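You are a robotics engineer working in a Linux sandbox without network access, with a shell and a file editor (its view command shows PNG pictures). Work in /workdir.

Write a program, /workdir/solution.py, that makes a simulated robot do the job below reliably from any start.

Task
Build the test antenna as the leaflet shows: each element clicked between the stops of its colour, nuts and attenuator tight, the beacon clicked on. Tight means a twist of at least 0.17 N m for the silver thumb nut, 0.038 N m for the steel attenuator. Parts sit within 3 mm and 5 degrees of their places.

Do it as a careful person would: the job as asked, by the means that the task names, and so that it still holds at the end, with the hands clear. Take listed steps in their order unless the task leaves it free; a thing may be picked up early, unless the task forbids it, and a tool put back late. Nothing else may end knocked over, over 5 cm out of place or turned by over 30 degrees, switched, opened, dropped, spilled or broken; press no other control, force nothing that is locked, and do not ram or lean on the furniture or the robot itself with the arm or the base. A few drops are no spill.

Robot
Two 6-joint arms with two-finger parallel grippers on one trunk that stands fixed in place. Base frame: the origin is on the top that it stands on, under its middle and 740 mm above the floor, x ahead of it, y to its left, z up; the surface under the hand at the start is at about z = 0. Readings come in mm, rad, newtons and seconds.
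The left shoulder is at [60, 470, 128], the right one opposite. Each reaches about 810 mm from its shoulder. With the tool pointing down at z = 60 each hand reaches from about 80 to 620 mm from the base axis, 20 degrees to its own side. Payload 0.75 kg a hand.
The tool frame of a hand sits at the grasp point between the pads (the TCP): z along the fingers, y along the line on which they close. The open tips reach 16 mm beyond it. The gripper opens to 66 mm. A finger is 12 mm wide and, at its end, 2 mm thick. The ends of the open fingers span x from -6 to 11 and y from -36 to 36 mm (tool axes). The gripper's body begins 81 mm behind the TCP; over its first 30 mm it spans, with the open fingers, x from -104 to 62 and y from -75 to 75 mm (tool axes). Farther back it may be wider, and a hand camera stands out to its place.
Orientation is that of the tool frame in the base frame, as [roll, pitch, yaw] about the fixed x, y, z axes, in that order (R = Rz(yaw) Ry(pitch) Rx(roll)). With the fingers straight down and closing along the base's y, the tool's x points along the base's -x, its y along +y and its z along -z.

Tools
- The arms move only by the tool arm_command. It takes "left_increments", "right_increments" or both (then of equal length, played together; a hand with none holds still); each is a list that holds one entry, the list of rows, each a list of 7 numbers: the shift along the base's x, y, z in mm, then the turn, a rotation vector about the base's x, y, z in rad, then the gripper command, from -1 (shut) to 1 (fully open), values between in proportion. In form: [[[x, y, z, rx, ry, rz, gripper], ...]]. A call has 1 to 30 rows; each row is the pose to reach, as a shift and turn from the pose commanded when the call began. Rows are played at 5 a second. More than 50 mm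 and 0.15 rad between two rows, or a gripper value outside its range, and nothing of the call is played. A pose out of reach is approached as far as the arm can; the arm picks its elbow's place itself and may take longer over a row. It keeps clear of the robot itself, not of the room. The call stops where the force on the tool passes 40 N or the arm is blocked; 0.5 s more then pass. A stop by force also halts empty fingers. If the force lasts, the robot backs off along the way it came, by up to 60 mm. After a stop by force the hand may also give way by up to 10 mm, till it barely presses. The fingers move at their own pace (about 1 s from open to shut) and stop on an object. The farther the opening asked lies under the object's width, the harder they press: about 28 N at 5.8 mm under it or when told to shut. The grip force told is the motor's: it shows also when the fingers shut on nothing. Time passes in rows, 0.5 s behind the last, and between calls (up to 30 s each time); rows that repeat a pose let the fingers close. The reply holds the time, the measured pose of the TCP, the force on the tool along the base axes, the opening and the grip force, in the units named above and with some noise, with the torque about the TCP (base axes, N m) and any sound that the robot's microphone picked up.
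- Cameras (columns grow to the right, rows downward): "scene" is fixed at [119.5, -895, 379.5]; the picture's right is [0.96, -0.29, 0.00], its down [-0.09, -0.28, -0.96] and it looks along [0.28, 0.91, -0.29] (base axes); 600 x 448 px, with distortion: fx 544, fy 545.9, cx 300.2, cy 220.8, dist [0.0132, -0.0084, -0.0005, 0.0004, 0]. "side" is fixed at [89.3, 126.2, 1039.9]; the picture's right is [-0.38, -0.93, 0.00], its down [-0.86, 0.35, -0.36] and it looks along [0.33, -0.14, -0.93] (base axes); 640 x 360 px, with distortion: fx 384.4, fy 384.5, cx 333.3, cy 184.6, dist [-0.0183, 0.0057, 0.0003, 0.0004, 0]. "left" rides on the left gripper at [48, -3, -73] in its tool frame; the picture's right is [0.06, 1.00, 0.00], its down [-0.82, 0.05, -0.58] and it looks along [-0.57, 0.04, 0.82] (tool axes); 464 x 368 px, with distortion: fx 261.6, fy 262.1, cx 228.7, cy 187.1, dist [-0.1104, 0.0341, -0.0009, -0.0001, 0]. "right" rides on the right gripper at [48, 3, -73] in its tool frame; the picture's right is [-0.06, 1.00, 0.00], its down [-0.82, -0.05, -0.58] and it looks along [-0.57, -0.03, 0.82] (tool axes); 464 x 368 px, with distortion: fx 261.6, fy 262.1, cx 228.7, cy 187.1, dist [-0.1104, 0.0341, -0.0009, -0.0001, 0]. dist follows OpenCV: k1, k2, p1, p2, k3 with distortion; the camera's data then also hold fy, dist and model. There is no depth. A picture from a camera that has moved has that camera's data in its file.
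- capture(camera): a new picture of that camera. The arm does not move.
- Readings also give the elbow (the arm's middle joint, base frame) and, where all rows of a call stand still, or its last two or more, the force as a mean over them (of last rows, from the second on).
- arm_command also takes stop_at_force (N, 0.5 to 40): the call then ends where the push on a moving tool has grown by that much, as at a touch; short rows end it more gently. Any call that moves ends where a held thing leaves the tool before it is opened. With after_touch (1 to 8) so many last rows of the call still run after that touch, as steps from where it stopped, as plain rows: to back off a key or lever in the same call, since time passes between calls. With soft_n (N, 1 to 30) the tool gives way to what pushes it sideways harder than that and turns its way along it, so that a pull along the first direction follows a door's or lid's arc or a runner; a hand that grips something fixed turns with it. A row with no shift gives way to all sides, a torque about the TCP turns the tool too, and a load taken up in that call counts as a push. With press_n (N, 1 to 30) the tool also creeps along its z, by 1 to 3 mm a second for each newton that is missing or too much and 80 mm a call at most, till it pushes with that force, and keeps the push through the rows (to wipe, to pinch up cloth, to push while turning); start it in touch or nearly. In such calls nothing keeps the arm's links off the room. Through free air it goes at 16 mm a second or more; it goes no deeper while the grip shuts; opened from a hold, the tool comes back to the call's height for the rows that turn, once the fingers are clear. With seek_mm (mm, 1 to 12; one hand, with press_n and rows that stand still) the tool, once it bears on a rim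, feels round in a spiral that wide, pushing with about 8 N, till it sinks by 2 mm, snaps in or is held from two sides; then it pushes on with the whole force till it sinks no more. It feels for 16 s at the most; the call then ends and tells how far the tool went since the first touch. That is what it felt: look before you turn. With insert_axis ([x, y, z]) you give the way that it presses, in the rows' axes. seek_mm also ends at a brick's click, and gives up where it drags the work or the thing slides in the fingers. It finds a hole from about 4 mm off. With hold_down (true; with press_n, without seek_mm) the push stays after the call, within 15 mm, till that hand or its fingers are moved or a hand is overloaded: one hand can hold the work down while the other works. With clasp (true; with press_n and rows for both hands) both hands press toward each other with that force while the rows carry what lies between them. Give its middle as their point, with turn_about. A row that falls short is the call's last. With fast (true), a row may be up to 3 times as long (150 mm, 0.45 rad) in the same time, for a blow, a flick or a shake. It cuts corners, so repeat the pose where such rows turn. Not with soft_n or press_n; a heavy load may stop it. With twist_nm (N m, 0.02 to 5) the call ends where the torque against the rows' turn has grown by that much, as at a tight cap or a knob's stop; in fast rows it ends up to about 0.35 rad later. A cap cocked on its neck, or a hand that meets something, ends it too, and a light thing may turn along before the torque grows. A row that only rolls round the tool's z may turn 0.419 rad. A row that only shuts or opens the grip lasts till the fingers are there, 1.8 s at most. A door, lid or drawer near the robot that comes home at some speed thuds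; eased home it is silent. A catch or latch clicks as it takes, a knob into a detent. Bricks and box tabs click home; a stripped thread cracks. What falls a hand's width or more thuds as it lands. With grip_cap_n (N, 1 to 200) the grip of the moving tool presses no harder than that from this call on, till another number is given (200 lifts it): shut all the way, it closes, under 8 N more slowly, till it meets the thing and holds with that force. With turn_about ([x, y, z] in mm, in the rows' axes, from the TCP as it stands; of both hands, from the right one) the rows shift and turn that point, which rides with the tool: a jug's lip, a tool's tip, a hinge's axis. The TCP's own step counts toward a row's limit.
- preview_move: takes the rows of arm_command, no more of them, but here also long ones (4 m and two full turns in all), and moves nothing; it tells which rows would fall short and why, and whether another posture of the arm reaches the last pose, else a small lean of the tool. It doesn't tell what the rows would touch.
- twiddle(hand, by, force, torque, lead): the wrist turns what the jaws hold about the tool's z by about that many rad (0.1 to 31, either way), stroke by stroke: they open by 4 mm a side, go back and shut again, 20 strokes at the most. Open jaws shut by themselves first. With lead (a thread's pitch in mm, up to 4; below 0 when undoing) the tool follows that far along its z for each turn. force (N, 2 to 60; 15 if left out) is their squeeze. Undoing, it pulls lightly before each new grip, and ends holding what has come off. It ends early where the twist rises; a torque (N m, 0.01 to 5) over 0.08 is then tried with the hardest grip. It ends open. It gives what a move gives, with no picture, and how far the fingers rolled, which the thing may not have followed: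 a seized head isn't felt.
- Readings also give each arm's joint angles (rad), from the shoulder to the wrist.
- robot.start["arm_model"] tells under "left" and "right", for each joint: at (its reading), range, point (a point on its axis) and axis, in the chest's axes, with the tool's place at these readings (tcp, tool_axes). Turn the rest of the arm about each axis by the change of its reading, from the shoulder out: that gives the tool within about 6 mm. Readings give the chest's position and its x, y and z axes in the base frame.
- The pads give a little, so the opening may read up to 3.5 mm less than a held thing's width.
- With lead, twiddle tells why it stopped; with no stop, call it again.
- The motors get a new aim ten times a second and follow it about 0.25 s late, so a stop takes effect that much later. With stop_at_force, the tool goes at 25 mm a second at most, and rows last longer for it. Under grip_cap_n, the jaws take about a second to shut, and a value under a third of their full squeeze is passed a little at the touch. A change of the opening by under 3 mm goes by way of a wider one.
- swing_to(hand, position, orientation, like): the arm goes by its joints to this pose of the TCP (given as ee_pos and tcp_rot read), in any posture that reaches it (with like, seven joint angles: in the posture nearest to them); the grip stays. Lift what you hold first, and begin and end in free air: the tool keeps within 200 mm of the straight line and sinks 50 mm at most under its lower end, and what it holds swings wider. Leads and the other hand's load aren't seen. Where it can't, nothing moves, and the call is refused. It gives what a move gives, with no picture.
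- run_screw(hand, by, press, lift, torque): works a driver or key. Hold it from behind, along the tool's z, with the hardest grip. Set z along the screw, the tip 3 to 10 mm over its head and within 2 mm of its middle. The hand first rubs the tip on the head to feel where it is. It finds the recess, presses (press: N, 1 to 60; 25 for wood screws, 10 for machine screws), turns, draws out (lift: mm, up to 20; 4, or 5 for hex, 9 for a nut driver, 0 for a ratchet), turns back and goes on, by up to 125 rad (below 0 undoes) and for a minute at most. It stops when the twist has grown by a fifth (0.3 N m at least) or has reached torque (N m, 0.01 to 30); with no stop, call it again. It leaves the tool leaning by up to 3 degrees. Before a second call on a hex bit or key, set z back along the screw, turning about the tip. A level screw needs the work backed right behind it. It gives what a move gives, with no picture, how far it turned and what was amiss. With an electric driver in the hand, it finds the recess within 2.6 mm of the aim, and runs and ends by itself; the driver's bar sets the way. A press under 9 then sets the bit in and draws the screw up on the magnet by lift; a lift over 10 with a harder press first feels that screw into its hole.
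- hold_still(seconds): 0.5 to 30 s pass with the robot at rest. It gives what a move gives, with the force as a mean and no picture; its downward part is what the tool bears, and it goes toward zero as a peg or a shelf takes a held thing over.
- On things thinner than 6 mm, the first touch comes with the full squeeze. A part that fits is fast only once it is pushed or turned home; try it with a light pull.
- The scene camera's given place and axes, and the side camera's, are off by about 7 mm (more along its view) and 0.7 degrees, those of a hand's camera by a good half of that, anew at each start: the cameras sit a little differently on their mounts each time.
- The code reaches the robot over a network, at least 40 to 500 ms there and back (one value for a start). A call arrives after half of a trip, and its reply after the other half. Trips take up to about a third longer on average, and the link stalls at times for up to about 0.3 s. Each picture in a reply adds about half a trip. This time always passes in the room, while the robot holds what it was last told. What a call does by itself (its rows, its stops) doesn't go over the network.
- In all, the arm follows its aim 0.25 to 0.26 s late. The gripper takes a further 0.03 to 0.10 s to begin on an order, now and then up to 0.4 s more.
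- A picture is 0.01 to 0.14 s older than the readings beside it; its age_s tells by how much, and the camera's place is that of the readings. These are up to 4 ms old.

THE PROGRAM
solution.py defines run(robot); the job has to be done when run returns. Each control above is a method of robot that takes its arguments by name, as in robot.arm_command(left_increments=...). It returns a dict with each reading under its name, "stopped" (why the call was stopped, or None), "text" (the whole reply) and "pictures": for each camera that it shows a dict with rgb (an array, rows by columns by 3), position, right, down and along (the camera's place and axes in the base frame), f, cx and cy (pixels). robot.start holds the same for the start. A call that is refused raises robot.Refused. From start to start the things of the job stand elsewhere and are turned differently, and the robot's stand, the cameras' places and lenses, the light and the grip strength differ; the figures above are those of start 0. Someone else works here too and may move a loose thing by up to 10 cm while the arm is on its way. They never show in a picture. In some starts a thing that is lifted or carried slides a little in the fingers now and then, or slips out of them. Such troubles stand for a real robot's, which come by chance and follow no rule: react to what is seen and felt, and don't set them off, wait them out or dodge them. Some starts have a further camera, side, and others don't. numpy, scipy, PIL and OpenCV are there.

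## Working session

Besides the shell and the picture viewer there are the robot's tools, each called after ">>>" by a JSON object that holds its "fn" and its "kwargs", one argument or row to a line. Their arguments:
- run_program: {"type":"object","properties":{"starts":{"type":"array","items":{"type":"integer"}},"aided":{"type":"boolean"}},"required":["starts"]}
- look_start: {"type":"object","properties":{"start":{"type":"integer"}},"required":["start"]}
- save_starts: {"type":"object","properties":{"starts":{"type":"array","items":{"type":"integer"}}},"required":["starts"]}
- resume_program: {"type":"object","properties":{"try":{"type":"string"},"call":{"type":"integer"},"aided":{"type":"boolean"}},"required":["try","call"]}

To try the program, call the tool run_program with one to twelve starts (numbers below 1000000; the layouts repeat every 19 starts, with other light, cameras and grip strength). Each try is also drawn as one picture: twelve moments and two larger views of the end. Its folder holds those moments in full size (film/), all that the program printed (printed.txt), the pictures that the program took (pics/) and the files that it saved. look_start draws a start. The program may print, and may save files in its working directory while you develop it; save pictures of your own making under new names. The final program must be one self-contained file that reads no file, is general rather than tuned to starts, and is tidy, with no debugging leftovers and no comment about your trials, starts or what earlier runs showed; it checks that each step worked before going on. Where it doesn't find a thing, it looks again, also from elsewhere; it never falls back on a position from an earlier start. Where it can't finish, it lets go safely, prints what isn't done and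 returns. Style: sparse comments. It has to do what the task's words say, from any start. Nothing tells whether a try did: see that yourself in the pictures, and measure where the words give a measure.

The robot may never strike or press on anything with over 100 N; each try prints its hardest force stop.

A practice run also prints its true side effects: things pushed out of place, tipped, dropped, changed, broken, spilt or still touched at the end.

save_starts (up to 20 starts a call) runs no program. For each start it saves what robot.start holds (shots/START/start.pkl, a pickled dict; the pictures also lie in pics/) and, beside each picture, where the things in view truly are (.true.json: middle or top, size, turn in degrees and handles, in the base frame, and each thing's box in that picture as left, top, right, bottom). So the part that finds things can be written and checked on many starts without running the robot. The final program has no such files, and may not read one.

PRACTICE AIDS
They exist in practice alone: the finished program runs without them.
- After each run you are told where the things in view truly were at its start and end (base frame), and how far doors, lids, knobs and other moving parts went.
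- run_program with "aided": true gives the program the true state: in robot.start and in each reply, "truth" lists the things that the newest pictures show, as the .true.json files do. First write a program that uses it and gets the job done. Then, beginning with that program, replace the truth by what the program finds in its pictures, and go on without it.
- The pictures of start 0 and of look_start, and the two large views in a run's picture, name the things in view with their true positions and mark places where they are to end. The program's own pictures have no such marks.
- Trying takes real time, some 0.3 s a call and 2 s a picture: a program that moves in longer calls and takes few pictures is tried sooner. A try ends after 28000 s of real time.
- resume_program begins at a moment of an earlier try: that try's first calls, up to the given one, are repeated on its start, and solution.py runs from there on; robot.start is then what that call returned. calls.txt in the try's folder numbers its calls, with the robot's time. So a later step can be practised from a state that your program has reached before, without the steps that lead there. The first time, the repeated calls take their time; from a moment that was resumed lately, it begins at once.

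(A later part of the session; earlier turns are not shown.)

```bash
cd /workdir; cat src/70_skills.py
```

```text
# ---------------------------------------------------------------- handling parts

# Per screwed part: the grip and twist that run it down, and those that tighten it.
TWISTS = {"nut": (6, 0.1, 200, 0.24), "attenuator": (6, 0.04, 14, 0.065)}
FULL_GRIP = 200


def rooted(T, mm, deg, about):
    """A pose's covariance in its own axes, given along the bench's axes and about a point."""
    return spread(np.array(mm), np.array(deg), inv(T) @ pose(about))


class Worker:
    def __init__(self, scene):
        self.scene = scene

    def sight(self, arm, part, mm):
        """Checks with the hand's camera that a loose part is where it was, and corrects its pose."""
        view, tilted = self.scene.look(arm), part.T[2, 2] < 0.999
        cov = rooted(part.T, (mm, mm, 0.3), (0.3 + tilted, 0.3 + tilted, mm * (tilted or part.kind not in ROUND) + 0.1),
                     part.middle())
        T, _, score = fit([view], part.shape, part.T, cov, (3 * mm + 3, 5, 3))
        score *= np.sqrt(complexion([view], part.shape, T))
        note("sight", view, part.shape, T, part.T, score)
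        if score < 0.45 or norm(at(T, part.shape.middle) - part.middle()) > 3 * mm:
            part.lose()
            raise Trouble(f"the {part.name} is no longer where it was")
        part.T = T

    def inspect_hold(self, arm):
        """Measures how the part sits in the fingers, where it may have slid."""
        view, shape = self.scene.look(arm), arm.held.shape
        T0, pads = view.tool @ arm.hold, inv(arm.hold) @ pose(TIP - 5 * EZ)
        T, _, score = fit([view], shape, T0, spread(np.array([1.5, 0.6, 0.7]), np.array([1, 2, 0.6]), pads), (8, 4, 3))
        for slide, swing in itertools.product((0, 3, 6), (0, -10, 10)):
            start = shifted(turned(T0, rot(view.tool[:3, 1] * swing * DEG), at(T0, pads[:3, 3])), -slide * EZ)
            slid, _, other = fit([view], shape, T0, spread(np.array([2, 0.6, 4]), np.array([1, 8, 0.6]), pads), (9, 4, 3), start)
            if other - 0.1 > score:
                T, score = slid, other - 0.1
        note("hold", view, shape, T, T0, score)
        if score < 0.35:
            raise Trouble(f"the {arm.held.name} doesn't sit right in the fingers")
        arm.hold = inv(view.tool) @ T
        view.screens.append((shape, T))
        return view

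    def seize(self, part, stand, tool):
        arm, grasp = stand.arm, stand.grasp
        arm.line(backed(tool, 2), pace=6)
        arm.settle(backed(tool, 0.7), mm=(0.8, 0.8, 1.3), deg=(1.5, 1.5, 1.5))
        if norm(at(arm.tool(), TIP) - at(tool, TIP)) > 4.5:
            part.lose()
            raise Trouble(f"something is in the way of the fingers at the {part.name}")
        self.shut(arm, part, grasp, FULL_GRIP)
        note("grip", arm, tool)
        miss = at(inv(arm.tool()) @ tool, TIP) - TIP
        arm.held, arm.grasp, arm.hold = part, grasp, shifted(inv(grasp.tool), miss * [0.7, 0, 1])

    def shut(self, arm, part, grasp, force):
        arm.grip(0, grip_cap_n=force)
        if not -4.5 < arm.gap - grasp.width < 1.5:
            part.lose()
            raise Trouble(f"the fingers didn't shut on the {part.name} as they should")

    def take(self, part, pick):
        arm, relative = pick.arm, inv(part.T) @ pick.tool
        self.scene.fly(arm, backed(pick.tool, STANDOFF), pick.opening)
        self.sight(arm, part, 3)
        arm.line(backed(part.T @ relative, 16))
        self.sight(arm, part, 1.5)
        self.seize(part, pick, part.T @ relative)
        arm.line(shifted(part.T @ relative, LIFT * EZ), pace=7)

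    def release(self, arm, opening):
        arm.held.T = arm.tool() @ arm.hold
        arm.held = None
        arm.grip(opening)

    def set_down(self, place):
        arm = place.arm
        part, goal = arm.held, place.tool @ inv(place.grasp.tool)
        self.scene.fly(arm, shifted(place.tool, LIFT * EZ))
        self.inspect_hold(arm)
        tool = goal @ inv(arm.hold)
        arm.line(shifted(tool, 5 * EZ), pace=7)
        arm.line(shifted(tool, -0.5 * EZ), pace=3, touching=True)
        note("down", arm, tool)
        self.release(arm, place.opening)
        arm.line(backed(tool, STANDOFF), pace=10)
        part.T = goal
        self.sight(arm, part, 3)

    def aim(self, arm, goal):
        """The tool pose that seats the held part, from one picture of the part and of its place."""
        part, view = arm.held, self.inspect_hold(arm)
        if part.bearer:
            shape, T0, cov = part.bearer.shape, part.bearer.T, ((1, 1, 0.4), 0.1)
        elif part.kind == "boom":
            shape, T0, cov = BENCH, HERE, (1, 0.3)
        else:
            shape, T0, cov = STUD, pose((*part.seat[:2, 3], STUD_TOP)), ((0.8, 0.8, 0.3), 0.01)
        view.screens = [solid for solid in view.screens if solid[0] not in (shape, BENCH)]
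        T, _, score = fit([view], shape, T0, rooted(T0, *cov, goal[:3, 3] + part.lead * EZ), (6, 3, 3))
        note("aim", view, shape, T, T0, score)
        if score < 0.35 and part.bearer:
            part.bearer.lose()
            raise Trouble(f"the {part.bearer.name} is not in its place")
        return (T @ inv(T0) if score > 0.35 else HERE) @ goal @ inv(arm.hold)

    def lower(self, arm, seat, height, pace=3.0):
        """Lowers the tool to a height over its seat. Gives how far above that it stays."""
        arm.line(shifted(seat, height * EZ), pace=pace, touching=True)
        note("lower %.0f" % height, arm, seat)
        return (arm.tool() - seat)[2, 3] - height

    def stir(self, arm, seat, height, radius):
        """Feels for the way in, round a small circle, pressing lightly."""
        swing = radius / STUD_Y * (arm.held.kind == "boom")
        circle = [turned(shifted(seat, [radius * np.cos(a), radius * np.sin(a), height]),
                         rot(swing * np.sin(2.5 * a) * EZ), seat[:3, 3]) for a in np.arange(10) * np.pi / 4]
        arm.play([arm.joints(T) for T in circle + [shifted(seat, height * EZ)]], touching=True)
        note("stir %.0f" % height, arm, seat)
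        return (arm.tool() - seat)[2, 3] - height

    def slide_on(self, arm, seat, above):
        first = min(arm.held.lead - 7, above - 2)
        for height in np.linspace(first, -0.5, int(first / 18) + 2):
            short = self.lower(arm, seat, height, 3 if height == first else 6)
            if short > 3 and all(self.stir(arm, seat, height + max(short - 4, 0), r) > 3 for r in (1.5, 2.5)):
                return False
        return (arm.tool() - seat)[2, 3] < 3

    def click_on(self, arm, seat, above):
        arm.heard = ""
        for height in (min(above, 4), 0, -2, -4, -6, -8):
            short = self.lower(arm, seat, height)
            if "snap" not in arm.heard and short + height > 2.5 and short > 2.5:
                short = self.stir(arm, seat, height, 1.5)
            if "snap" in arm.heard:
                self.lower(arm, seat, min(height, -1.5))
                return True
            if short + height > 5 and short > 3:
                break
        return False

    def screw_on(self, arm, seat, above):
        part, grasp = arm.held, arm.grasp
        height = min(part.lead - 5, above - 1.5)
        if self.lower(arm, seat, height, 2) > 3.6 and all(self.stir(arm, seat, height, r) > 3.6 for r in (1.2, 2.2)):
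            return False
        light, snug, hard, tight = TWISTS[part.kind]
        wound, axis, left = WOUND * arm.side, (seat @ arm.hold)[:3, 3], (arm.tool() - seat)[2, 3]
        turns = np.arange(0, min(WOUND + arm.q[5] * arm.side, 4.5), 0.14)
        arm.heard = ""
        arm.play([arm.joints(shifted(turned(seat, rot(-a * EZ), axis), (left - 1 - a / 6) * EZ)) for a in turns],
                 touching=True, twist_nm=tight)
        note("first", arm, seat)
        left = min((arm.tool() - seat)[2, 3], part.lead - 3)
        self.release(arm, grasp.width + 10)

        def stroke(start, force, twist, pace, pad):
            arm.roll(start)
            q = arm.joints(pose(axis + (grasp.tool[2, 3] + max(left, 0)) * EZ, DOWN))
            tool = arm.tool(q + ROLL * (start - q[5])) @ pose(-pad * EX)
            arm.settle(tool, 12 * EZ, mm=(0.7, 0.7, 1.2), deg=(1, 1, 5), tries=4)
            self.shut(arm, part, grasp, force)
            stop = arm.roll(-start, pace, twist_nm=twist)
            note("stroke %.1f %s" % (left, bool(stop)), arm, tool)
            arm.grip(grasp.width + 10)
            if "pop" in arm.heard:
                part.lose()
                raise Trouble("an element came off the boom")
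            return "torque" in (stop or "")

        for _ in range(16):
            if (stroke(wound, light, snug, 0.42, 0) or left < -2) and stroke(wound / 5, hard, tight, 0.05, 1.5):
                return True
            left -= 0.85
        part.lose()
        raise Trouble(f"the {part.name} doesn't get tight")

    def fasten(self, place, seat):
        """Slides, clicks or screws the held part home and draws back; if it doesn't go, with the part."""
        arm, part = place.arm, place.arm.held
        how = self.screw_on if part.kind in SCREWS else self.click_on if part.bearer else self.slide_on
        fastened = how(arm, seat, (arm.tool() - seat)[2, 3])
        if fastened and arm.held:
            self.release(arm, place.opening)
        elif fastened:
            arm.roll(arm.joints(seat)[5], opening=place.opening)
        clear = shifted(seat, (part.lead + 4) * EZ)
        arm.play(arm.straight(arm.tool(), clear, 10) + arm.straight(clear, hover(part, place.tool), 10))
        if fastened:
            part.T, part.mounted = part.goal(), True
            self.confirm([self.scene.look(arm)], part)
        return fastened

    def mount(self, place):
        arm = place.arm
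        part, goal = arm.held, place.tool @ inv(place.grasp.tool)
        self.scene.fly(arm, hover(part, place.tool))
        for _ in range(4):
            seat = self.aim(arm, goal)
            arm.line(shifted(seat, (part.lead + 5) * EZ), pace=7)
            arm.settle(shifted(seat, (part.lead + 3.5) * EZ), arm.hold[:3, 3], (0.5, 0.5, 2),
                       (0.3, 1, 0.15) if part.kind == "boom" else (1, 1, 1))
            note("over", arm, seat)
            if self.fasten(place, seat):
                return
        raise Trouble(f"the {part.name} doesn't go on")

    def finish(self, part, place):
        """Takes hold of a part that already sits on its place, and fastens it."""
        arm = place.arm
        self.scene.fly(arm, hover(part, place.tool), place.opening)
        self.sight(arm, part, 1.5)
        tool = shifted(place.tool, (part.T - part.goal())[:3, 3])
        seat = shifted(tool, (place.tool - tool)[2, 3] * EZ)
        arm.line(shifted(seat, (part.lead + 5) * EZ), pace=10)
        self.seize(part, place, tool)
        if not self.fasten(place, seat):
            self.mount(place)

    def confirm(self, views, part):
        for view in views:
            view.screens = [solid for solid in self.scene.screens(view.arm) if solid[1] is not part.T]
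        goal = part.goal()
        T, _, score = fit(views, part.shape, goal, rooted(goal, (1, 1, 1), (1, 1, 1), goal[:3, 3]), (9, 5, 3))
        note("confirm", views[0], part.shape, T, goal, score)
        if score < 0.4:
            part.lose()
            raise Trouble(f"the {part.name} is not in its place")
```

```bash
cd /workdir; cat src/80_job.py src/90_run.py; cat ex/xb.py
```

```text
# ---------------------------------------------------------------- the job


class Job:
    def __init__(self, robot):
        self.scene = Scene(robot)
        self.parts, self.planner, self.worker = self.scene.parts, Planner(self.scene), Worker(self.scene)

    def search(self, views, region, kinds):
        return Search(views, np.clip(region, *REGION), self.scene.solids(self.scene.arms[0])[1:-1]).find(kinds)

    def lost(self):
        return [part for part in self.parts if part.T is None]

    def survey(self, region, distance, views=()):
        """Looks a region over for the parts whose places aren't known, and closer at what is in doubt."""
        scene = self.scene
        new = scene.scan(scene.spots(np.clip(region, *REGION)), distance, views)
        for arm in scene.arms * bool(views):
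            arm.calibrate([view for view in new if view.arm is arm], (6, 4, 3))
        views = [*views, *new]
        for view in views:
            view.arm.pose_view(view)
        for part in self.parts:
            if part.T is not None and not part.mounted and np.all(np.clip(part.middle()[:2], *region) == part.middle()[:2]):
                near = nearest_views(views, part.shape, part.T)
                if near and refine(near, part.kind, part.T)[0] < DOUBTFUL:
                    part.lose()
        found = self.search(views, region, [part.kind for part in self.lost()])
        for kind, score, T in sorted(found, key=lambda thing: -thing[1]):
            shape = SHAPES[kind]
            if kind == "boom":
                score, T = refine(scene.scan(at(T, box(range(-180, 181, 60), 8, (15,))), 220, most=4), kind, T)
            elif score < 0.72 or T[2, 2] < 0.999:
                middle = at(T, shape.middle)
                close = scene.scan(middle + box(18, 18, (0, 14)), 170, most=3) + nearest_views(views, shape, T)
                _, score, T = (self.search(close, middle[:2] + [[-28], [28]], [kind]) + [(kind, 0, T)])[0]
            note("found %s %.2f" % (kind, score), T)
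            if score > 0.5:
                next(part for part in self.lost() if part.kind == kind).T = T

    def look_in_place(self, part):
        goal, shape = part.goal(), part.shape
        views = self.scene.scan(at(goal, shape.middle) + box(16, 16, (5, part.lead + 10)), 170, most=3)
        for height in np.arange(0, (part.lead + 3) * bool(views), 3):
            start = shifted(goal, height * EZ)
            T, _, score = fit(views, shape, start, spread(2, 3), (8, 4, 3))
            yield score * np.sqrt(complexion(views, shape, T)), T

    def seek(self, part):
        if part.last_seen is not None and norm((part.last_seen - part.goal()[:3, 3])[:2]) < 30:
            score, T = max(self.look_in_place(part), key=lambda option: option[0], default=(0, None))
            note("in place %.2f" % score, T)
            part.T = T if score > 0.5 else None
        if part.T is None and part.last_seen is not None:
            self.survey(part.last_seen[:2] + [[-125], [125]], 220)
        for distance in (280, 220):
            if part.T is None:
                self.survey(REGION, distance)
        if part.T is None:
            raise Trouble(f"the {part.name} is nowhere to be seen")

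    def carry(self, part, route):
        note("carry %s %s" % (part.kind, route.mounts), route)
        self.worker.take(part, route.pick)
        (self.worker.mount if route.mounts else self.worker.set_down)(route.place)

    def move_aside(self, part):
        route = self.planner.relay(part, list(self.planner.picks(part)))
        if route.pick:
            self.carry(part, route)
        return bool(route.pick)

    def hemmed_in(self, part):
        """Whether the antenna will be in the way of taking a part up when its turn comes."""
        if part.mounted or part.T is None or np.any(abs(part.middle()[:2] - [BASE_X, 0]) > [110, 260]):
            return False
        now, then = [cheapest(itertools.islice(self.planner.picks(part, more), 12), NO_STANCE).cost
                     for more in ([], self.planner.antenna(part))]
        return then > now + 2

    def advance(self, part):
        """Takes one step toward having a part mounted."""
        if part.T is None:
            return self.seek(part)
        place = cheapest(self.planner.mounts(part), None) if part.started() else NO_STANCE
        if place.arm:
            return self.worker.finish(part, place)
        if part.kind == "boom":
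            for other in filter(self.hemmed_in, self.parts[self.parts.index(part) + 1:]):
                self.move_aside(other)
        route = self.planner.route(part, self.planner.picks(part))
        if route.pick:
            return self.carry(part, route)
        loose = [other for other in self.parts if other.T is not None and not other.mounted and other is not part]
        for other in sorted(loose, key=lambda p: apart(p.shape, p.T, part.shape, part.T)):
            if apart(other.shape, other.T, part.shape, part.T) < FAR and self.move_aside(other):
                return None
        part.lose()
        raise Trouble(f"no hand can take the {part.name}")

    def recover(self):
        """Sets down what a hand still holds, and draws the hand back."""
        for arm in self.scene.arms:
            part = arm.held
            if part and arm.gap > 6:
                try:
                    self.scene.rise(arm)
                    part.T = arm.tool() @ arm.hold
                    route = self.planner.relay(part, [Stance(0, arm, arm.grasp, None, None)])
                    if route.place:
                        self.worker.set_down(route.place)
                except Trouble as trouble:
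                    print("Trouble:", trouble)
            if arm.held:
                self.worker.release(arm, arm.grasp.width + 12)
                part.lose()
            elif not arm.opening:
                arm.grip(max(arm.gap + 10, 30))
            if not arm.parked:
                self.scene.rise(arm)

    def undone(self):
        return [part for part in self.parts if not part.mounted]

    def begin(self):
        """Finds the bench and the parts. Of two like parts, the one further left is for the left stud."""
        self.survey(REGION, 280, self.scene.calibrate())
        if self.lost():
            self.survey(REGION, 230)
        for a, b in zip(self.parts, self.parts[1:]):
            if a.kind == b.kind and b.T is not None and a.T is not None and a.T[1, 3] < b.T[1, 3]:
                a.T, b.T = b.T, a.T

    def build(self):
        self.begin()
        steps = dict.fromkeys(self.parts, 0)
        while self.undone() and max(steps.values()) < 12:
            part = self.undone()[0]
            steps[part] += 1
            try:
                self.advance(part)
            except Trouble as trouble:
                print("Trouble:", trouble)
                self.recover()

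    def leave(self):
        for arm in self.scene.arms:
            if not arm.parked:
                self.scene.park(arm)


def run(robot):
    job = Job(robot)
    for stage in (job.build, job.leave):
        try:
            stage()
        except Trouble as trouble:
            print("Trouble:", trouble)
    print("Not done: " + ", ".join(part.name for part in job.undone()) if job.undone() else "The antenna is built.")
def setup(R):
    global J,S,W,A,P,D,axis
    J=Job(R); S=J.scene; W=J.worker; A=S.arms[0]; R.n=629
    for a in S.arms: a.read(R.start); a.trim[:]=0; a.doubt=np.diag(np.tile(JITTER,3)**2/4); a.restart()
    A.opening=23.6; A.parked=False
    for p in S.parts:
        if p.mounted: p.T=p.goal()
    P=S.parts[-2]; D=P.bearer; axis=P.goal()[:3,3]+[-.5,.5,0]; P.T=None; A.heard=''
def tr(z=2):
    v=S.look(A); t=[(x['name'][:5],x['centre'],x['yaw'],x['tilt']) for x in REC.log[-1][2]['truth'] if 'atten' in x['name'] or 'dipole' in x['name']]
    T,_,sc=fit([v],P.shape,pose(axis+z*EZ),spread(np.array([.6,.6,3]),.5),(8,4,3)); print('   att',T[:3,3]-axis,'%.2f'%sc,t); cv2.imwrite('d%04d.jpg'%REC.n,_draw(v,[(P.shape,T)],2)); return T
def st(tag):
    T=A.tool(); print(REC.n,tag,at(T,12*EZ)-axis,'r',(A.angles(A.command)-A.q-A.lag(A.q)[0])/DEG,'F',A.force.round(),'M',A.reply['left_moment'][2],'g',A.gap,A.reply['left_grasp_force'],A.heard); h=A.heard; A.heard=''; return h
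def raw(d,**k):
    T=shifted(A.command,d); A.send([A.row(T)],T,**k)
def over(yaw,z): return pose(axis+(25.9+z)*EZ,rz(yaw)@DOWN)
def centre(q5,z,c=None):
    A.roll(q5); q=A.joints(pose((axis if c is None else c)+(25.9+z)*EZ,DOWN)); T=A.tool(q+ROLL*(q5-q[5])); A.settle(T,12*EZ,mm=(.6,.6,2),deg=(1,1,5),tries=6); return T
def resnap():
    A.grip(34); T=over(0,0); A.roll(A.joints(T)[5]); A.settle(T,12*EZ); G=shifted(T,-24*EZ); A.line(G,pace=5); A.settle(G,12*EZ); A.grip(0,grip_cap_n=12); st('dip shut')
    for n in (5,10,15):
        A.play([A.q],push=SHOULDER,press=n,touching=True)
        if 'snap' in st('press%d'%n): break
    A.grip(34); A.line(T,pace=5); st('resnapped')
```

```bash
cd /workdir; cat src/10_geom.py src/25_kit.py src/47_parts.py
```

```text
"""Builds the test antenna: posts, bushes, boom, nuts, elements, attenuator and beacon."""
import copy
import itertools
from collections import namedtuple

import cv2
import numpy as np
from scipy.spatial import ConvexHull
from scipy.spatial.transform import Rotation

cv2.setNumThreads(1)

# ---------------------------------------------------------------- geometry (mm, poses are 4 x 4)

EX, EY, EZ = np.eye(3)
DEG = np.pi / 180
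DOWN = np.diag([-1.0, 1.0, -1.0])
norm = np.linalg.norm


def unit(v):
    v = np.asarray(v, float)
    return v / (norm(v, axis=-1, keepdims=True) + 1e-12)


def skew(v):
    return np.array([[0, -v[2], v[1]], [v[2], 0, -v[0]], [-v[1], v[0], 0]])


def rot(v):
    return cv2.Rodrigues(np.array(v, float))[0]


def rotvec(R):
    return Rotation.from_matrix(R[:3, :3]).as_rotvec()


def rx(deg):
    return rot(EX * deg * DEG)


def ry(deg):
    return rot(EY * deg * DEG)


def rz(deg):
    return rot(EZ * deg * DEG)


def angle(a, b):
    return np.arccos(np.clip(unit(a) @ unit(b), -1, 1)) / DEG


def onto(a, b):
    return rot(unit(np.cross(a, b)) * angle(a, b) * DEG)


def pose(p=(0, 0, 0), R=np.eye(3)):
    T = np.eye(4)
    T[:3, :3], T[:3, 3] = R, p
    return T


def inv(T):
    return pose(-T[:3, 3] @ T[:3, :3], T[:3, :3].T)


def at(T, P):
    return np.asarray(P, float) @ T[:3, :3].T + T[:3, 3]


def shifted(T, v):
    return pose(T[:3, 3] + v, T[:3, :3])


def turned(T, R, about):
    return pose(about + R @ (T[:3, 3] - about), R @ T[:3, :3])


def step(x):
    return pose(x[:3], rot(x[3:]))


def unstep(T):
    return np.r_[T[:3, 3], rotvec(T)]


def adjoint(T):
    A = np.zeros((6, 6))
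    A[:3, :3] = A[3:, 3:] = T[:3, :3]
    A[:3, 3:] = skew(T[:3, 3]) @ T[:3, :3]
    return A


def spread(mm, deg, frame=np.eye(4)):
    return adjoint(frame) @ np.diag(np.r_[np.ones(3) * mm, np.ones(3) * deg * DEG] ** 2) @ adjoint(frame).T


# ---------------------------------------------------------------- the kit, in the bench's frame

# Per material: range of log brightness, log(R/G), log(B/G), spread along and across that hue.
COLOURS = {
    "table": (-0.5, 0.3, 0.01, -0.03, 0.05, 0.05), "board": (-0.7, -0.15, -0.16, -0.1, 0.05, 0.04),
    "mat": (-0.7, -0.15, -0.43, -0.15, 0.1, 0.05), "dark": (-1.9, -0.6, 0.0, 0.01, 0.06, 0.05),
    "paper": (-0.1, 0.6, 0.02, -0.04, 0.04, 0.04), "hole": (-2.8, -0.5, 0.01, 0.0, 0.2, 0.2),
    "metal": (-0.8, 0.6, -0.04, -0.02, 0.1, 0.05), "steel": (-0.85, 0.6, -0.02, -0.11, 0.08, 0.08),
    "gold": (-0.9, 0.5, 0.13, -0.6, 0.22, 0.07), "copper": (-0.8, 0.5, 0.35, -0.38, 0.22, 0.1),
    "black": (-2.6, -0.85, -0.1, -0.06, 0.17, 0.07), "white": (-0.6, 0.6, 0.0, -0.04, 0.05, 0.06),
    "cream": (-0.75, 0.6, -0.01, -0.06, 0.07, 0.06), "brown": (-1.5, -0.2, 0.33, -0.28, 0.13, 0.08),
    "red": (-1.0, 0.5, 0.95, -0.1, 0.3, 0.1), "orange": (-0.75, 0.5, 0.5, -0.75, 0.27, 0.12),
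    "yellow": (-0.6, 0.6, 0.12, -1.1, 0.38, 0.08), "green": (-1.0, 0.3, -0.78, -0.57, 0.3, 0.07),
    "blue": (-1.0, 0.4, -0.53, 0.5, 0.23, 0.11), "purple": (-1.2, 0.3, 0.39, 0.62, 0.23, 0.1),
    "teal": (-1.2, 0.1, -0.7, 0.0, 0.22, 0.06),
}
MATERIALS = list(COLOURS)
PALETTE = np.array(list(COLOURS.values()), "f4")

# Per element: the middle of its stops along the boom, and its length.
ELEMENTS = {"white": (-102, 62), "black": (-138, 68), "brown": (-64, 55), "red": (-30, 54), "orange": (4, 53),
            "yellow": (38, 52), "green": (72, 51), "blue": (106, 50), "purple": (140, 49)}
BASE_X, BASE_TOP, STUD_Y, STUD_TOP, BOARD_TOP = 365.0, 22.0, 176.0, 104.0, 8.0
LEG, BOOM_SIDE, SIDE_WALL = 9.0, 15.0, 710.0


def bench():
    arrow = (BASE_TOP - 1, BASE_TOP + 0.2)
    S = [(slab(130, 380, (0, BOARD_TOP), 10) + [355, 0, 0], "board"),
         (slab(150, 243.7, (0, 0.3), 10) + [140.5, 98.5, 0], "mat"),
         (slab(27.8, 191.8, (BOARD_TOP, BASE_TOP), 4) + [BASE_X, 0, 0], "dark"),
         (box(4.4, (-72, 0.1), arrow) + [357.3, 0, 0], "yellow"),
         (np.r_[box(13.2, (-72,), arrow), box((0,), (-98,), arrow)] + [357.3, 0, 0], "yellow"),
         (box((0, 2), 203.1, (0, 330)) @ ry(30).T + [526.1, 0, 8.5], "paper")]
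    for s in (-1, 1):
        stud = [BASE_X, s * STUD_Y, 0]
        S += [(box(112.7, 7, (BOARD_TOP, 17.4)) + [361.1, s * 320.3, 0], "dark"),
              (box(16.8, 3.7, (BOARD_TOP, 15)) + [273, s * 120.1, 0], "dark"),
              (drum(2.9, BASE_TOP, 90.5, 12) + stud, "steel"),
              (lathe((2.9, 90.5), (2.9, STUD_TOP - 2), (1.4, STUD_TOP), n=12) + stud, "metal")]
        S += [(drum(2.5, BOARD_TOP, 15, 12) + [x, s * y, 0], "dark")
              for x, y in ((295, 236), (360, 236), (425, 236), (450, 60))]
        for t in (-1, 1):
            S += [(box((t * 27.8, t * 34.5), (s * 178, s * 198.5), (BOARD_TOP, 12.5)) + [BASE_X, 0, 0], "dark"),
                  (box((t * 14, t * 34.5), (s * 191.8, s * 198.5), (BOARD_TOP, 12.5)) + [BASE_X, 0, 0], "dark")]
    return Shape(S, 7)


def saddle(half, colour):
    legs = [np.r_[box(half, (s * 7.7, s * 11.3), (4, LEG)), box(half, (s * 10, s * 11.3), (0,))] for s in (-1, 1)]
    return [(solid, colour) for solid in [box(half, 11.3, (LEG, 16.6))] + legs]


def parts():
    S = {colour: saddle(6.8, colour) + [(box(6.8, 6.8, (16.6, 32)), colour),
                                        (drum(1.3, -n / 2, n / 2, 12) @ rx(90).T + [0, 0, 14.3], "metal")]
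         for colour, (_, n) in ELEMENTS.items()}
    S["white"] = saddle(10.9, "white") + [
        (box(10.9, 10, (16.6, 30)), "white"), (drum(4.6, 30, 32.6, 12), "gold"), (drum(2.9, 32.6, 39, 12), "gold"),
        (np.r_[box(1, 27, (15.5, 23.5)), box(1, 31, (19.5,))], "copper")]
    S["post"] = [(drum(9.9, 0, 46), "black"), (drum(3.4, -0.1, 46.1, 12), "hole")]
    S["bush"] = [(drum(12, 0, 12, 28), "cream"), (drum(3.4, -0.1, 12.1, 12), "hole")]
    S["nut"] = [(drum(12.3, 3.7, 14, 28), "metal"), (drum(7, 0, 3.7, 12), "metal"), (drum(3.2, -0.1, 14.1, 12), "hole")]
    S["attenuator"] = [(drum(6.8, 0, 25.7), "steel"), (drum(6.9, 13.5, 20.9), "red"), (drum(2.7, 25.7, 34, 12), "gold")]
    S["beacon"] = [(drum(10.7, 10, 35.1), "teal"), (drum(6.2, 0, 10), "gold")]
    S["boom"] = [(box(190, 7.5, (0, BOOM_SIDE)), "metal")]
    for s in (-1, 1):
        S["boom"] += [(drum(3.7, -0.1, BOOM_SIDE + 0.1, 12) + [s * STUD_Y, 0, 0], "hole")]
        S["boom"] += [(box(1.3, 7.5, (BOOM_SIDE, 18.2)) + [x + s * (13 if colour == "white" else 9), 0, 0], colour)
                      for colour, (x, _) in ELEMENTS.items()]
    return {kind: Shape(solids, 3 if kind == "boom" else 1.5) for kind, solids in S.items()}


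def finger(s, *depths):
    return np.concatenate([box((-1.4 - 0.358 * d, 8.63 + 0.206 * d), (s * 0.099 * d, s * (1.43 + 0.42 * d)), (15.9 - d,))
                           for d in depths])


BENCH, SHAPES = bench(), parts()
STUD = Shape([(drum(2.9, -30, -13.3, 12), "steel"), (lathe((2.9, -13.3), (2.9, -2), (1.4, 0), n=12), "metal")], 1)
TABLE = Shape([(box((-47, 760), 720, (-30, 0)), "table")], 100)
# The tray, the bin and its heap, the leaflet's prop, the wall.
FURNITURE = Shape([(v, "dark") for v in (
    np.r_[box((208, 608), (398, 670), (0, 52)), box((230, 590), (430, 640), (76,))],
    box((208, 736), (-720, -391), (0, 80)),
    np.r_[box((250, 700), (-680, -425), (80,)), box((300, 660), (-600, -500), (185,))],
    np.r_[box((535, 745), 205, (0,)), box((695,), 205, (290,))], box((747, 760), 720, (0, 600)))], 12)
MAST = Shape([(drum(44, 0, 45, 12), "dark"), (drum(42, 45, 85, 12), "dark"),
              (np.r_[lathe((19, 80), n=8), lathe((19, 600), n=8) - 120 * EX], "dark")], 12)
STAND = Shape([(drum(113, 0, 22, 12), "black"), (drum(66, 22, 300, 12), "black")], 12)

TIP = np.array([3.6, 0, 15.9])
FINGERS = {s: Shape([(finger(s, 0, 50), "black")]) for s in (-1, 1)}
JAW = Shape([(np.r_[finger(1, 0, 56), box((-28, 29), (7, 29), (-74, -56))], "black")], 4)
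JAW_SLICES = [finger(1, d, d + 15) for d in range(0, 90, 15)] + [box((0, 26), (5, 26), (-70, -44))]
# The fingers' rail, the camera, the bracket opposite, the wrist.
PALM = Shape([(v, "black") for v in (
    box((-38, 30), 78, (-101, -72)), box((30, 63), 14, (-91, -71)),
    np.r_[box((-118, -38), 34, (-136, -112)), box((-112, -96), 34, (-93,))], drum(38, -225, -101, 8))], 10)


def hand(T, opening):
    return [(JAW, T @ pose((0, s * opening / 2, 0), np.diag([1, s, 1]))) for s in (-1, 1)] + [(PALM, T)]


# ---------------------------------------------------------------- the leaflet's steps, and ways to hold each part

SCREWS, REVERSIBLE = ("nut", "attenuator"), ("post", "bush")
# Per kind, where to hold it: direction, height of the fingertips, width, and the steepest grasp that can mount it.
SIDES = {"post": [(0, 33, 19.8, 35), (0, 18, 19.8, -1)], "bush": [(0, 3, 24, 35)], "nut": [(0, 4, 24.6, 0)],
         "boom": [(0, 2, 15, 24), (180, 2, 15, 24)], "attenuator": [(0, 10, 13.6, 0)], "beacon": [(0, 19, 21.4, 35)],
         "white": [(90, 18, 21.8, 35), (0, 25, 20, -1), (0, -3, 22.6, -1), (0, 4, 22.6, -1)]}
ELEMENT_SIDES = [(90, 18.5, 13.6, 35), (0, 19.5, 13.6, -1), (0, 23, 13.6, -1), (0, -3, 22.6, -1), (0, 2, 22.6, -1)]
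Grasp = namedtuple("Grasp", "tool width pitch mounts risk")


def grasps(kind):
    shape = SHAPES[kind]
    pitches = (12, 24, 35, 45, 55, 72, 90) + (() if kind in REVERSIBLE else (110, 125, 135, 145, 165))
    for pitch in [0] + [s * p for p in pitches for s in (1, -1)]:
        for yaw, height, width, steepest in SIDES.get(kind, ELEMENT_SIDES):
            for depth in [width / 7] if kind in ROUND else [1.2, -2.6] if abs(pitch) in (72, 90, 110) else [1.2]:
                R = rz(yaw) @ ry(-pitch) @ DOWN
                tip = (height + 5 * abs(np.sin(pitch * DEG))) * EZ + R[:, 2] * [depth, depth, 0]
                tool = pose(tip - R @ (TIP * [0.2, 1, 1] if kind in SCREWS and not pitch else TIP), R)
                pads = at(tool, box((0, 4, 8), (width / 2 - 0.5,), (15, 13, 10, 7)))
                clear = min(apart(*piece, shape, HERE) for piece in hand(tool, width + 5)) > 1.3
                if clear and np.sum(shape.distance(pads) < 0) > (1 if kind in ROUND else 3):
                    risk = min(abs(pitch), 45) / 30 + 3 * (depth < 0)
                    yield Grasp(tool, width, abs(pitch), abs(pitch) <= steepest, risk)


class Part:
    """seat is its place on the part that bears it, and lead the way from where they first meet to that place."""

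    def __init__(self, kind, bearer, seat, lead):
        self.kind, self.shape, self.bearer, self.seat, self.lead = kind, SHAPES[kind], bearer, seat, lead
        self.name = kind + " element" * (kind in ELEMENTS)
        self.T, self.last_seen, self.mounted = None, None, False
        self.grasps = list(grasps(kind))

    def goal(self):
        if self.bearer is None:
            return self.seat
        return (self.bearer.T if self.bearer.mounted else self.bearer.goal()) @ self.seat

    def middle(self):
        return at(self.T, self.shape.middle)

    def started(self):
        """Whether it sits on its place, be it not yet home."""
        off = at(inv(self.goal()), self.T[:3, 3])
        return norm(off[:2]) < 3 and -3 < off[2] < self.lead + 2 and self.T[2, 2] > 0.99

    def lose(self):
        self.last_seen, self.T, self.mounted = self.middle(), None, False

    def twins(self, T):
        """The poses that look and serve the same as T."""
        yaws = range(0, 360, 15 if self.kind in ROUND else 360 if self.kind == "boom" else 180)
        flips = (0, 180) if self.kind in REVERSIBLE else (0,)
        return [T @ turned(HERE, rx(flip) @ rz(yaw), self.shape.middle) for flip in flips for yaw in yaws]


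def leaflet():
    def pair(kind, z):
        return [Part(kind, None, pose((BASE_X, s * STUD_Y, z)), STUD_TOP - z) for s in (1, -1)]

    boom = Part("boom", None, pose((BASE_X, 0, 80), rz(-90)), STUD_TOP - 80)
    elements = [Part(colour, boom, pose((x, 0, BOOM_SIDE - LEG)), LEG) for colour, (x, _) in ELEMENTS.items()]
    attenuator = Part("attenuator", elements[0], pose(32.6 * EZ), 6.4)
    return [*pair("post", BASE_TOP), *pair("bush", 68), boom, *pair("nut", 95), *elements, attenuator,
            Part("beacon", attenuator, pose(27 * EZ), 7)]
```

```bash
cd /workdir; cat src/50_scene.py src/60_plan.py; cat ex/dbg.py ex/quiet.py
```

```text
# ---------------------------------------------------------------- the scene: room to move, places to look from


def gaps(pieces, solids):
    return np.array([apart(*piece, *solid) - 3 * (piece[0] is PALM) for piece in pieces for solid in solids])


def room(pieces, solids):
    return gaps(pieces, solids).min()


def pointing(x, y, z, yaw, pitch):
    return pose((x, y, z), rz(yaw) @ ry(-pitch) @ DOWN)


class Scene:
    def __init__(self, robot):
        self.arms = [Arm(robot, "left"), Arm(robot, "right")]
        self.parts = leaflet()
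        self.rng = np.random.default_rng(0)

    def solids(self, arm, *without):
        found = [(BENCH, HERE), (FURNITURE, HERE), (MAST, arm.foot)]
        for each in self.arms:
            found += [(STAND, each.foot @ pose(each.shoulder * [1, 1, 0]))]
            found += hand(each.tool(), each.gap) if each is not arm and each.parked else []
        return found + [(p.shape, p.T) for p in self.parts if p.T is not None and p not in (arm.held, *without)] + [
            (TABLE, HERE)]

    def load(self, arm, T, opening):
        return hand(T, opening) + ([(arm.held.shape, T @ arm.hold)] if arm.held else [])

    # ---- travel

    def detours(self, arm, goal):
        def raised(T, z, x=np.inf):
            return pose((min(T[0, 3], x), T[1, 3], max(T[2, 3], z)), T[:3, :3])

        start = arm.tool()
        yield []
        for z in (90, 125, 160, 195, 240):
            yield [raised(start, z), raised(goal, z)]
        for z in (125, 170, 220):
            yield [raised(start, z), raised(start, z, 440), raised(goal, z, 440), raised(goal, z)]
        for _ in range(40):
            a, b = [T @ pose(-self.rng.uniform(0, 60) * EZ) for T in (start, goal)]
            p = at(arm.foot, self.rng.uniform([230, 0, 130], [420, 250, 250]) * [1, arm.side, 1])
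            yield [a, raised(a, p[2]), pose(p, a[:3, :3]), pose(p, b[:3, :3]), raised(b, p[2]), b]

    def fly(self, arm, goal, opening=None):
        """Takes the hand to a pose through free air."""
        for other in self.arms:
            if other is not arm and not other.parked:
                self.park(other)
        solids, width = self.solids(arm), arm.gap if arm.held else max(arm.gap, opening or 0)

        def room_at(T):
            return room(self.load(arm, T, width), solids)

        ends = [(T[:3, 3], room_at(T) - 1) for T in (arm.tool(), goal)]
        least, best = min(3, *(free for _, free in ends)), (15, None)
        for detour in self.detours(arm, goal):
            stops = [arm.q] + [np.clip(arm.joints(T), arm.lowest, HIGHEST) for T in detour + [goal]]
            legs = [(a, b) for a, b in zip(stops, stops[1:]) if abs(a - b).max() > 0.002]
            short = 0
            for T in (arm.tool(q) for leg in legs for q in arm.between(*leg, 18)):
                free = room_at(T)
                wanted = min(18, *(end + 0.15 * norm(T[:3, 3] - p) for p, end in ends))
                short = max(short, wanted - free if free > least else np.inf)
                if short > best[0] - 1:
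                    break
            else:
                best = (short, legs)
            if best[0] < 2:
                break
        if best[1] is None:
            raise Trouble("no free way for the hand")
        arm.parked, path = False, []
        for a, b in best[1]:
            rows = arm.between(a, b, 30 if arm.held else 42)
            path += rows[:-1] + [b + (a - b) * 0.2 / len(rows), b]
        arm.play(path, opening)

    def rise(self, arm):
        """Lifts the hand, and what it holds, clear of what is round it."""
        start, solids, path = arm.tool(), self.solids(arm), []
        way = EZ if arm.held else -start[:3, 2]
        for mm in range(5, 120, 5):
            T = shifted(start, mm * way)
            if arm.reaches(T):
                path.append(arm.joints(T))
            if not arm.reaches(T) or mm > 25 and room(self.load(arm, T, arm.gap), solids) > 6:
                break
        arm.play(path, touching=True)

    def rest_pose(self, arm):
        return arm.foot @ pointing(360, 390 * arm.side, 225, -20 * arm.side, 0)

    def park(self, arm):
        self.fly(arm, self.rest_pose(arm), None if arm.held else OPEN)
        arm.parked = True

    # ---- looking

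    def look(self, arm):
        view = arm.look()
        view.arm, view.screens = arm, self.screens(arm)
        return view

    def screens(self, arm):
        return self.solids(arm, *(part for part in self.parts if not part.mounted))[:-1]

    def calibrate(self):
        views = []
        for arm in self.arms:
            arm.play(arm.between(arm.q, arm.q - 0.3 * np.eye(6)[0]), touching=True)
        for arm, other in (self.arms, self.arms[::-1]):
            other.play(other.between(other.q, other.joints(self.rest_pose(other))))
            other.parked, arm.parked, own = True, False, []
            for x, y, z, yaw, pitch in ((330, 300, 230, 0, -20), (310, 110, 230, 0, -10), (330, 60, 170, 60, 0),
                                        (380, 130, 170, -60, 10), (170, 90, 230, 0, -20)):
                arm.play(arm.between(arm.q, arm.joints(pointing(x, arm.side * y, z, arm.side * yaw, pitch))))
                own.append(self.look(arm))
            for view in own:
                view.screens = []
            arm.locate(own)
            arm.lens = own[0]
            views += own
        for view in views:
            view.screens = self.screens(view.arm)
        return views

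    def outlooks(self, arm, points, distance):
        """Poses at random from which the camera has one of the points clear of the fingers."""
        solids = self.solids(arm)
        for lean in np.linspace(18, 60, 900):
            yaw, pitch, roll, ahead, aside, far = self.rng.uniform(-1, 1, 6) * [180, lean, lean, 6, lean / 3, 0.15]
            R, ray = rz(yaw) @ ry(pitch) @ rx(roll) @ DOWN, (ry(ahead - 18) @ rx(aside))[:, 2]
            T = pose(self.rng.choice(points) - R @ (arm.mount[:3, 3] + distance * (1 + far) * ray), R)
            if T[2, 3] > 85 and arm.reaches(T) and room(hand(T, OPEN), solids) > 18:
                view = copy.copy(arm.lens)
                view.tool, view.T, view.q = T, T @ arm.mount, arm.joints(T)
                view.screens = self.screens(arm)
                yield view

    def scan(self, points, distance, known=(), times=2, most=16):
        """Takes pictures until each point has been seen from about that distance and from so many sides."""
        def sight(view):
            rays = view.T[:3, 3] - points
            worth = np.clip(5 - 3 * norm(rays, axis=1) / distance, 0, 1) * np.clip(5 * unit(rays)[:, 2] - 2.4, 0, 1)
            return view, unit(rays), worth * view.sees(points)

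        def take(_, rays, worth):
            nonlocal lack
            lack = np.maximum(lack - worth, 0)
            for _, others, value in options:
                value *= 1 - worth * np.clip(1.5 - norm(others - rays, axis=1) / 0.25, 0, 1)

        def merit(option):
            view, _, worth = option
            effort = abs(view.q - view.arm.q).max() + 3 * view.arm.parked
            return np.minimum(worth, lack) @ (1 + lack) * (1 - 0.04 * effort)

        options = [sight(view) for arm in self.arms
                   for view in itertools.islice(self.outlooks(arm, points, distance), 50 + len(points) // 5)]
        lack, chosen, views = np.full(len(points), float(times)), [], []
        for view in known:
            take(*sight(view))
        while options and len(chosen) < most:
            option = options.pop(int(np.argmax([merit(o) for o in options])))
            if np.minimum(option[2], lack).sum() < min(6, 0.3 * len(points)):
                break
            take(*option)
            chosen.append(option[0])
        while chosen:
            view = min(chosen, key=lambda v: (v.arm.parked, abs(v.q - v.arm.q).max()))
            chosen.remove(view)
            self.fly(view.arm, view.tool, OPEN)
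            views.append(self.look(view.arm))
        return views

    def spots(self, region, pitch=30):
        P = grid(region, pitch, 8).reshape(-1, 3)
        fixed = self.solids(self.arms[0], *self.parts)
        return P[np.all([shape.distance(at(inv(T), P)) > 3 for shape, T in fixed], axis=0)]


# ---------------------------------------------------------------- planning grasps

STANDOFF, LIFT, STEEPEST = 36.0, 20.0, 56 * DEG
WOUND = 2.8
ASKEW = [rz(yaw) @ rx(roll) for yaw in (-22, 0, 22) for roll in (-12, 0, 12) if yaw or roll]
Stance = namedtuple("Stance", "cost arm grasp tool opening")
Route = namedtuple("Route", "cost pick place mounts")
NO_STANCE, NO_ROUTE = Stance(np.inf, *[None] * 4), Route(np.inf, None, None, False)


def cheapest(options, default):
    return min(options, key=lambda option: option.cost, default=default)


def backed(T, mm):
    return T @ pose(-mm * EZ)


def hover(part, T):
    """From a tool pose that seats a part: where the camera sees both the part and its place."""
    return shifted(T, (part.lead + 14) * EZ - 20 * (part.kind != "boom") * unit(T[:3, 0] * [1, 1, 0]))


def stance(arm, part, grasp, T, solids, mounting=False):
    """The best way for an arm to have a part at T in this grasp."""
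    def strain(way):
        q = np.array([arm.joints(X) for X in way])
        margin = np.minimum(q - arm.lowest, HIGHEST - q).min(0)
        unwound = abs(q[0, 5] - WOUND * arm.side) * (mounting and part.kind in SCREWS)
        return 3 * np.exp(-margin / 0.07).sum() + 3 * (1 + way[0][2, 2]) + unwound if margin.min() > 0.01 else np.inf

    tools = [X for X in (twin @ grasp.tool for twin in part.twins(T)) if -X[2, 2] > np.cos(STEEPEST)]
    ways = [[X, shifted(X, (part.lead + 4) * EZ), hover(part, X)] if mounting else
            [X, backed(X, 15), backed(X, STANDOFF), shifted(X, LIFT * EZ)] for X in tools if arm.reaches(X)]
    best = NO_STANCE
    for cost, way in sorted(((strain(way), way) for way in ways), key=lambda option: option[0]):
        for spare, risk in ((18, 0), (12, 0.4), (7, 1.5)):
            crowding = 0
            for X, weight in zip([shifted(way[0], 5 * EZ)] + way, [5, 0.5, 5, 5, 5]):
                if cost + risk + crowding > best.cost - 0.7 or cost + crowding == np.inf:
                    break
                free = gaps(hand(X, grasp.width + spare), solids)
                crowding = max(crowding, weight * np.exp(-free / 3).sum() if free.min() > 1.2 else np.inf)
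            else:
                best = cheapest([best, Stance(cost + risk + crowding, arm, grasp, way[0], grasp.width + spare)], None)
    return best


class Planner:
    def __init__(self, scene):
        self.scene = scene

    def antenna(self, part):
        """What will stand on the base by the time that a part is due."""
        earlier = self.scene.parts[:self.scene.parts.index(part)]
        return [(other.shape, other.goal()) for other in earlier if not other.mounted]

    def picks(self, part, more=()):
        """Ways to take a part up. Where none is roomy, the fingers may also come askew and swivel it as they shut."""
        solids, least = {arm: self.scene.solids(arm, part) + list(more) for arm in self.scene.arms}, np.inf
        if min(room([(part.shape, shifted(part.T, LIFT * EZ))], others) for others in solids.values()) < 0:
            return
        for grasp, arm in itertools.product(part.grasps, solids):
            pick = stance(arm, part, grasp, part.T, solids[arm])
            least = min(least, pick.cost + grasp.risk)
            if pick.arm:
                yield pick._replace(cost=pick.cost + grasp.risk)
        for grasp, arm, R in itertools.product(part.grasps * bool(least > 9), solids, ASKEW):
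            askew = grasp._replace(tool=grasp.tool @ turned(HERE, R, TIP), width=grasp.width + 2)
            pick = stance(arm, part, askew, part.T, solids[arm] + [(part.shape, part.T)])
            if pick.arm:
                yield pick._replace(cost=pick.cost + grasp.risk, grasp=grasp)

    def mount(self, arm, part, grasp):
        if not grasp.mounts:
            return NO_STANCE
        place = stance(arm, part, grasp, part.goal(), self.scene.solids(arm, part) + self.antenna(part), True)
        return place._replace(cost=place.cost + (grasp.pitch / 22) ** 2)

    def mounts(self, part):
        return [cheapest((self.mount(arm, part, grasp) for grasp in part.grasps), None) for arm in self.scene.arms]

    def free_places(self, part, attitude):
        scene = self.scene
        solids = scene.solids(scene.arms[0], part)[1:-1] + self.antenna(part)
        for x, y, yaw in scene.rng.uniform([120, -290, 0], [480, 290, 360], (1500, 3)):
            R = rz(yaw) @ attitude
            T = rested(part.shape, pose([x, y, 0] - R @ part.shape.middle, R))
            ground = floor(at(T, part.shape.hull)[:, None] + box(8, 8, (0,)))
            if np.ptp(ground) < 1 and apart(part.shape, shifted(T, 9 * EZ), BENCH, HERE) > 8:
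                if room([(part.shape, T)], solids) > 16:
                    yield T

    def relay(self, part, picks):
        """A place to set the part down: upright and ready for the arm that can mount it, or else nearer to that."""
        scene, best = self.scene, NO_ROUTE
        now = {arm: scene.solids(arm, part) for arm in scene.arms}
        mounts = self.mounts(part)
        for attitude in [ry(0), ry(90)] + [ry(180)] * bool(part.T[2, 2] < -0.3) + [part.T[:3, :3]]:
            turns = [Stance(8, arm, grasp, None, None) for arm in scene.arms for grasp in part.grasps
                     if grasp.pitch == (45 if attitude[2, 2] > -0.3 else 135)]
            twins = part.twins(pose(R=attitude))
            apt = [pick for pick in sorted(picks, key=lambda option: option.cost)
                   if any(-(twin @ pick.grasp.tool)[2, 2] > np.cos(STEEPEST) for twin in twins)]
            for T in itertools.islice(self.free_places(part, attitude), (40 if part.kind in ROUND else 150) * bool(apt)):
                onward = min([25] + [s.cost + stance(s.arm, part, s.grasp, T, now[s.arm] + self.antenna(part)).cost
                                     for s in (mounts if T[2, 2] > 0.7 else turns) if s.arm])
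                onward += 3 + norm((T - part.T)[:2, 3]) / 400
                for pick in apt[:8]:
                    if pick.cost + onward < best.cost:
                        place = stance(pick.arm, part, pick.grasp, T, now[pick.arm])
                        best = cheapest([best, Route(pick.cost + place.cost + onward, pick, place, False)], None)
            if best.pick:
                break
        return best

    def route(self, part, picks):
        best, tried = NO_ROUTE, []
        for pick in picks:
            place = self.mount(pick.arm, part, pick.grasp)
            best = cheapest([best, Route(pick.cost + place.cost, pick, place, True)], None)
            if best.cost < min(6, (pick.grasp.pitch / 18) ** 2):
                return best
            tried.append(pick)
        return cheapest([best, self.relay(part, tried)], None)


# ---- development harness
import pickle, time, traceback, os, sys
np.set_printoptions(precision=1, suppress=True, linewidth=200)
class Rec:
    def __init__(s, robot): s.robot=robot; s.start=robot.start; s.Refused=robot.Refused; s.n=0; s.t=0; s.log=[]
    def __getstate__(s): return {'n':s.n,'t':s.t}
    def __setstate__(s,d): s.__dict__.update(d)
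    def __getattr__(s,name):
        if name.startswith('__') or name=='robot': raise AttributeError(name)
        def call(**kw):
            r=getattr(s.robot,name)(**kw); s.n+=1; s.t=r.get('time_s',s.t)
            s.log.append((name,kw,{k:v for k,v in r.items() if k!='pictures'}))
            if r.get('heard') and 'snap' not in str(r['heard']): print('   HEARD',s.n,r['heard'])
            if r.get('stopped') and 'torque' not in r['stopped']: print('   STOP',s.n,r['stopped'])
            return r
        return call
def _draw(v,items,sc=1.5):
    im=cv2.resize(v.raw[...,::-1].copy(),None,fx=sc,fy=sc,interpolation=cv2.INTER_CUBIC)
    for sh,T in items:
        i,rim,uv,n,ln=v.outline(sh,T)
        for u,r in zip(uv,rim): cv2.circle(im,tuple((((u+.5)*sc-.5)*8).round().astype(int)),6,(255,0,255) if r else (255,255,0),-1,cv2.LINE_AA,3)
    return im
def _f(v): return ','.join('%.1f'%x for x in v)
def checkpoint():
    S=JOB.scene
    if any(A.held for A in S.arms): return
    pickle.dump(dict(n=REC.n,arms=[{k:v for k,v in A.__dict__.items() if k not in ('robot','lens','reply','held','grasp')} for A in S.arms],
        lens=[{k:v for k,v in A.lens.__dict__.items() if k in ('focal','middle','dist','free','gap')} for A in S.arms],parts=[(p.T,p.last_seen,p.mounted) for p in S.parts]),open('ck%d.pkl'%REC.n,'wb'))
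def note(tag,*a):
    if not a: print(REC.n,tag)
    elif isinstance(a[0],View):
        v,sh,T,T0,sc=a; d=at(T,sh.middle)-at(T0,sh.middle); r=rotvec(T@inv(T0))/DEG
        if tag=='hold': d=d@v.tool[:3,:3]; r=r@v.tool[:3,:3]
        print(' ',REC.n,tag,'%.2f'%sc,_f(d),'r',_f(r))
        cv2.imwrite('d%04d_%s.jpg'%(REC.n,tag),_draw(v,[(sh,T)]))
    elif isinstance(a[0],Arm):
        A,T=a; print(' ',REC.n,tag[:28],_f(at(A.tool(),15*EZ)-at(T,15*EZ)),'F',','.join('%.0f'%x for x in A.force),'M%.2f'%(np.array(A.reply[A.name+'_moment'])@A.tool()[:3,2]),'q%.2f'%A.q[5],'g',A.gap,A.heard)
    elif isinstance(a[0],Route):
        r=a[0]; checkpoint(); print(REC.n,'t%.0f'%REC.t,tag,r.pick.arm.name,'p%d'%r.pick.grasp.pitch,'c%.1f/%.1f'%(r.pick.cost,r.place.cost),'o%.0f'%(r.pick.opening-r.pick.grasp.width),at(r.pick.tool,TIP).round(),at(r.place.tool,TIP).round())
    else: print(' ',REC.n,tag,a[0][:3,3].round(),'T%.0f'%angle(a[0][:3,2],EZ))
    sys.stdout.flush()
def restore(f):
    d=pickle.load(open(f,'rb')); J=Job.__new__(Job); S=J.scene=Scene.__new__(Scene); S.parts=J.parts=leaflet(); S.rng=np.random.default_rng(0); S.arms=[]
    for a,l in zip(d['arms'],d['lens']):
        A=Arm.__new__(Arm); A.__dict__.update(a); A.robot=REC; A.held=A.grasp=None; A.lens=View.__new__(View); A.lens.__dict__.update(l); A.lens.arm=A; S.arms.append(A)
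    for p,s in zip(S.parts,d['parts']): p.T,p.last_seen,p.mounted=s
    J.planner,J.worker=Planner(S),Worker(S); REC.n=d['n']; J.begin=lambda:None
    return J
_run,_Job=run,Job
def run(robot):
    global REC,Job
    REC=Rec(robot); t=time.process_time(); t0=time.time()
    def Job(r):
        global JOB,Job
        Job=_Job; JOB=restore(RESUME) if RESUME else Job(r); return JOB
    try: _run(REC)
    except Exception: print(traceback.format_exc())
    pickle.dump(REC.log,open('log.pkl','wb')); print('END real %.0f calls'%(time.time()-t0),REC.n,'t%.0f'%REC.t,'cpu %.0f'%(time.process_time()-t))
import builtins
def print(*a,**k):
    s=' '.join(str(x) for x in a); open('trace.txt','a').write(s+'\n')
    if s.startswith(('Tr','Not','The','END')): builtins.print(s[-700:])
```

```bash
cd /workdir; ls runs | tail -12; cat ex/x7.py; cat runs/034*/printed.txt | cut -c1-220 | head -120
```

```text
025_start214
025_start226
026_start226
027_start214
027_start226
028_start214
029_start214
030_start214
031_start214
032_start214
033_start214
034_start214
def _run(R):
    setup(R); A.grip(34)
    for q in (-1.5,-2.7,.7): A.roll(q)
    for cap in (1,3,6,10):
        centre(.7,-2); A.grip(0,grip_cap_n=cap); h=st('shut%d'%cap)
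        if 'pop' not in h: A.play([A.q-SHOULDER*k/500 for k in range(1,6)],push=-SHOULDER,touching=True); h=st('lifted')
        if 'pop' in h: A.play([A.q],push=SHOULDER,press=9,touching=True); resnap(); break
        A.grip(24)
    for d,press in ((EY,12),(EY,3),(EX,3),(EX,12)):
        centre(.7,0); A.grip(0,grip_cap_n=2); A.play([A.q]*2,push=SHOULDER,press=2,touching=True,grip_cap_n=200); A.play([A.q],push=SHOULDER,press=press,touching=True); h=st('pressed %d %s'%(press,d))
        for k in range(12):
            if 'pop' in h: break
            raw(1.2*d); h=st('push')
        A.line(over(0,0)@pose(R=(over(0,0)[:3,:3].T@A.tool()[:3,:3])),touching=True); A.grip(24)
        if 'pop' in h: resnap()
END real 322 calls 764 t1313 cpu 2
```

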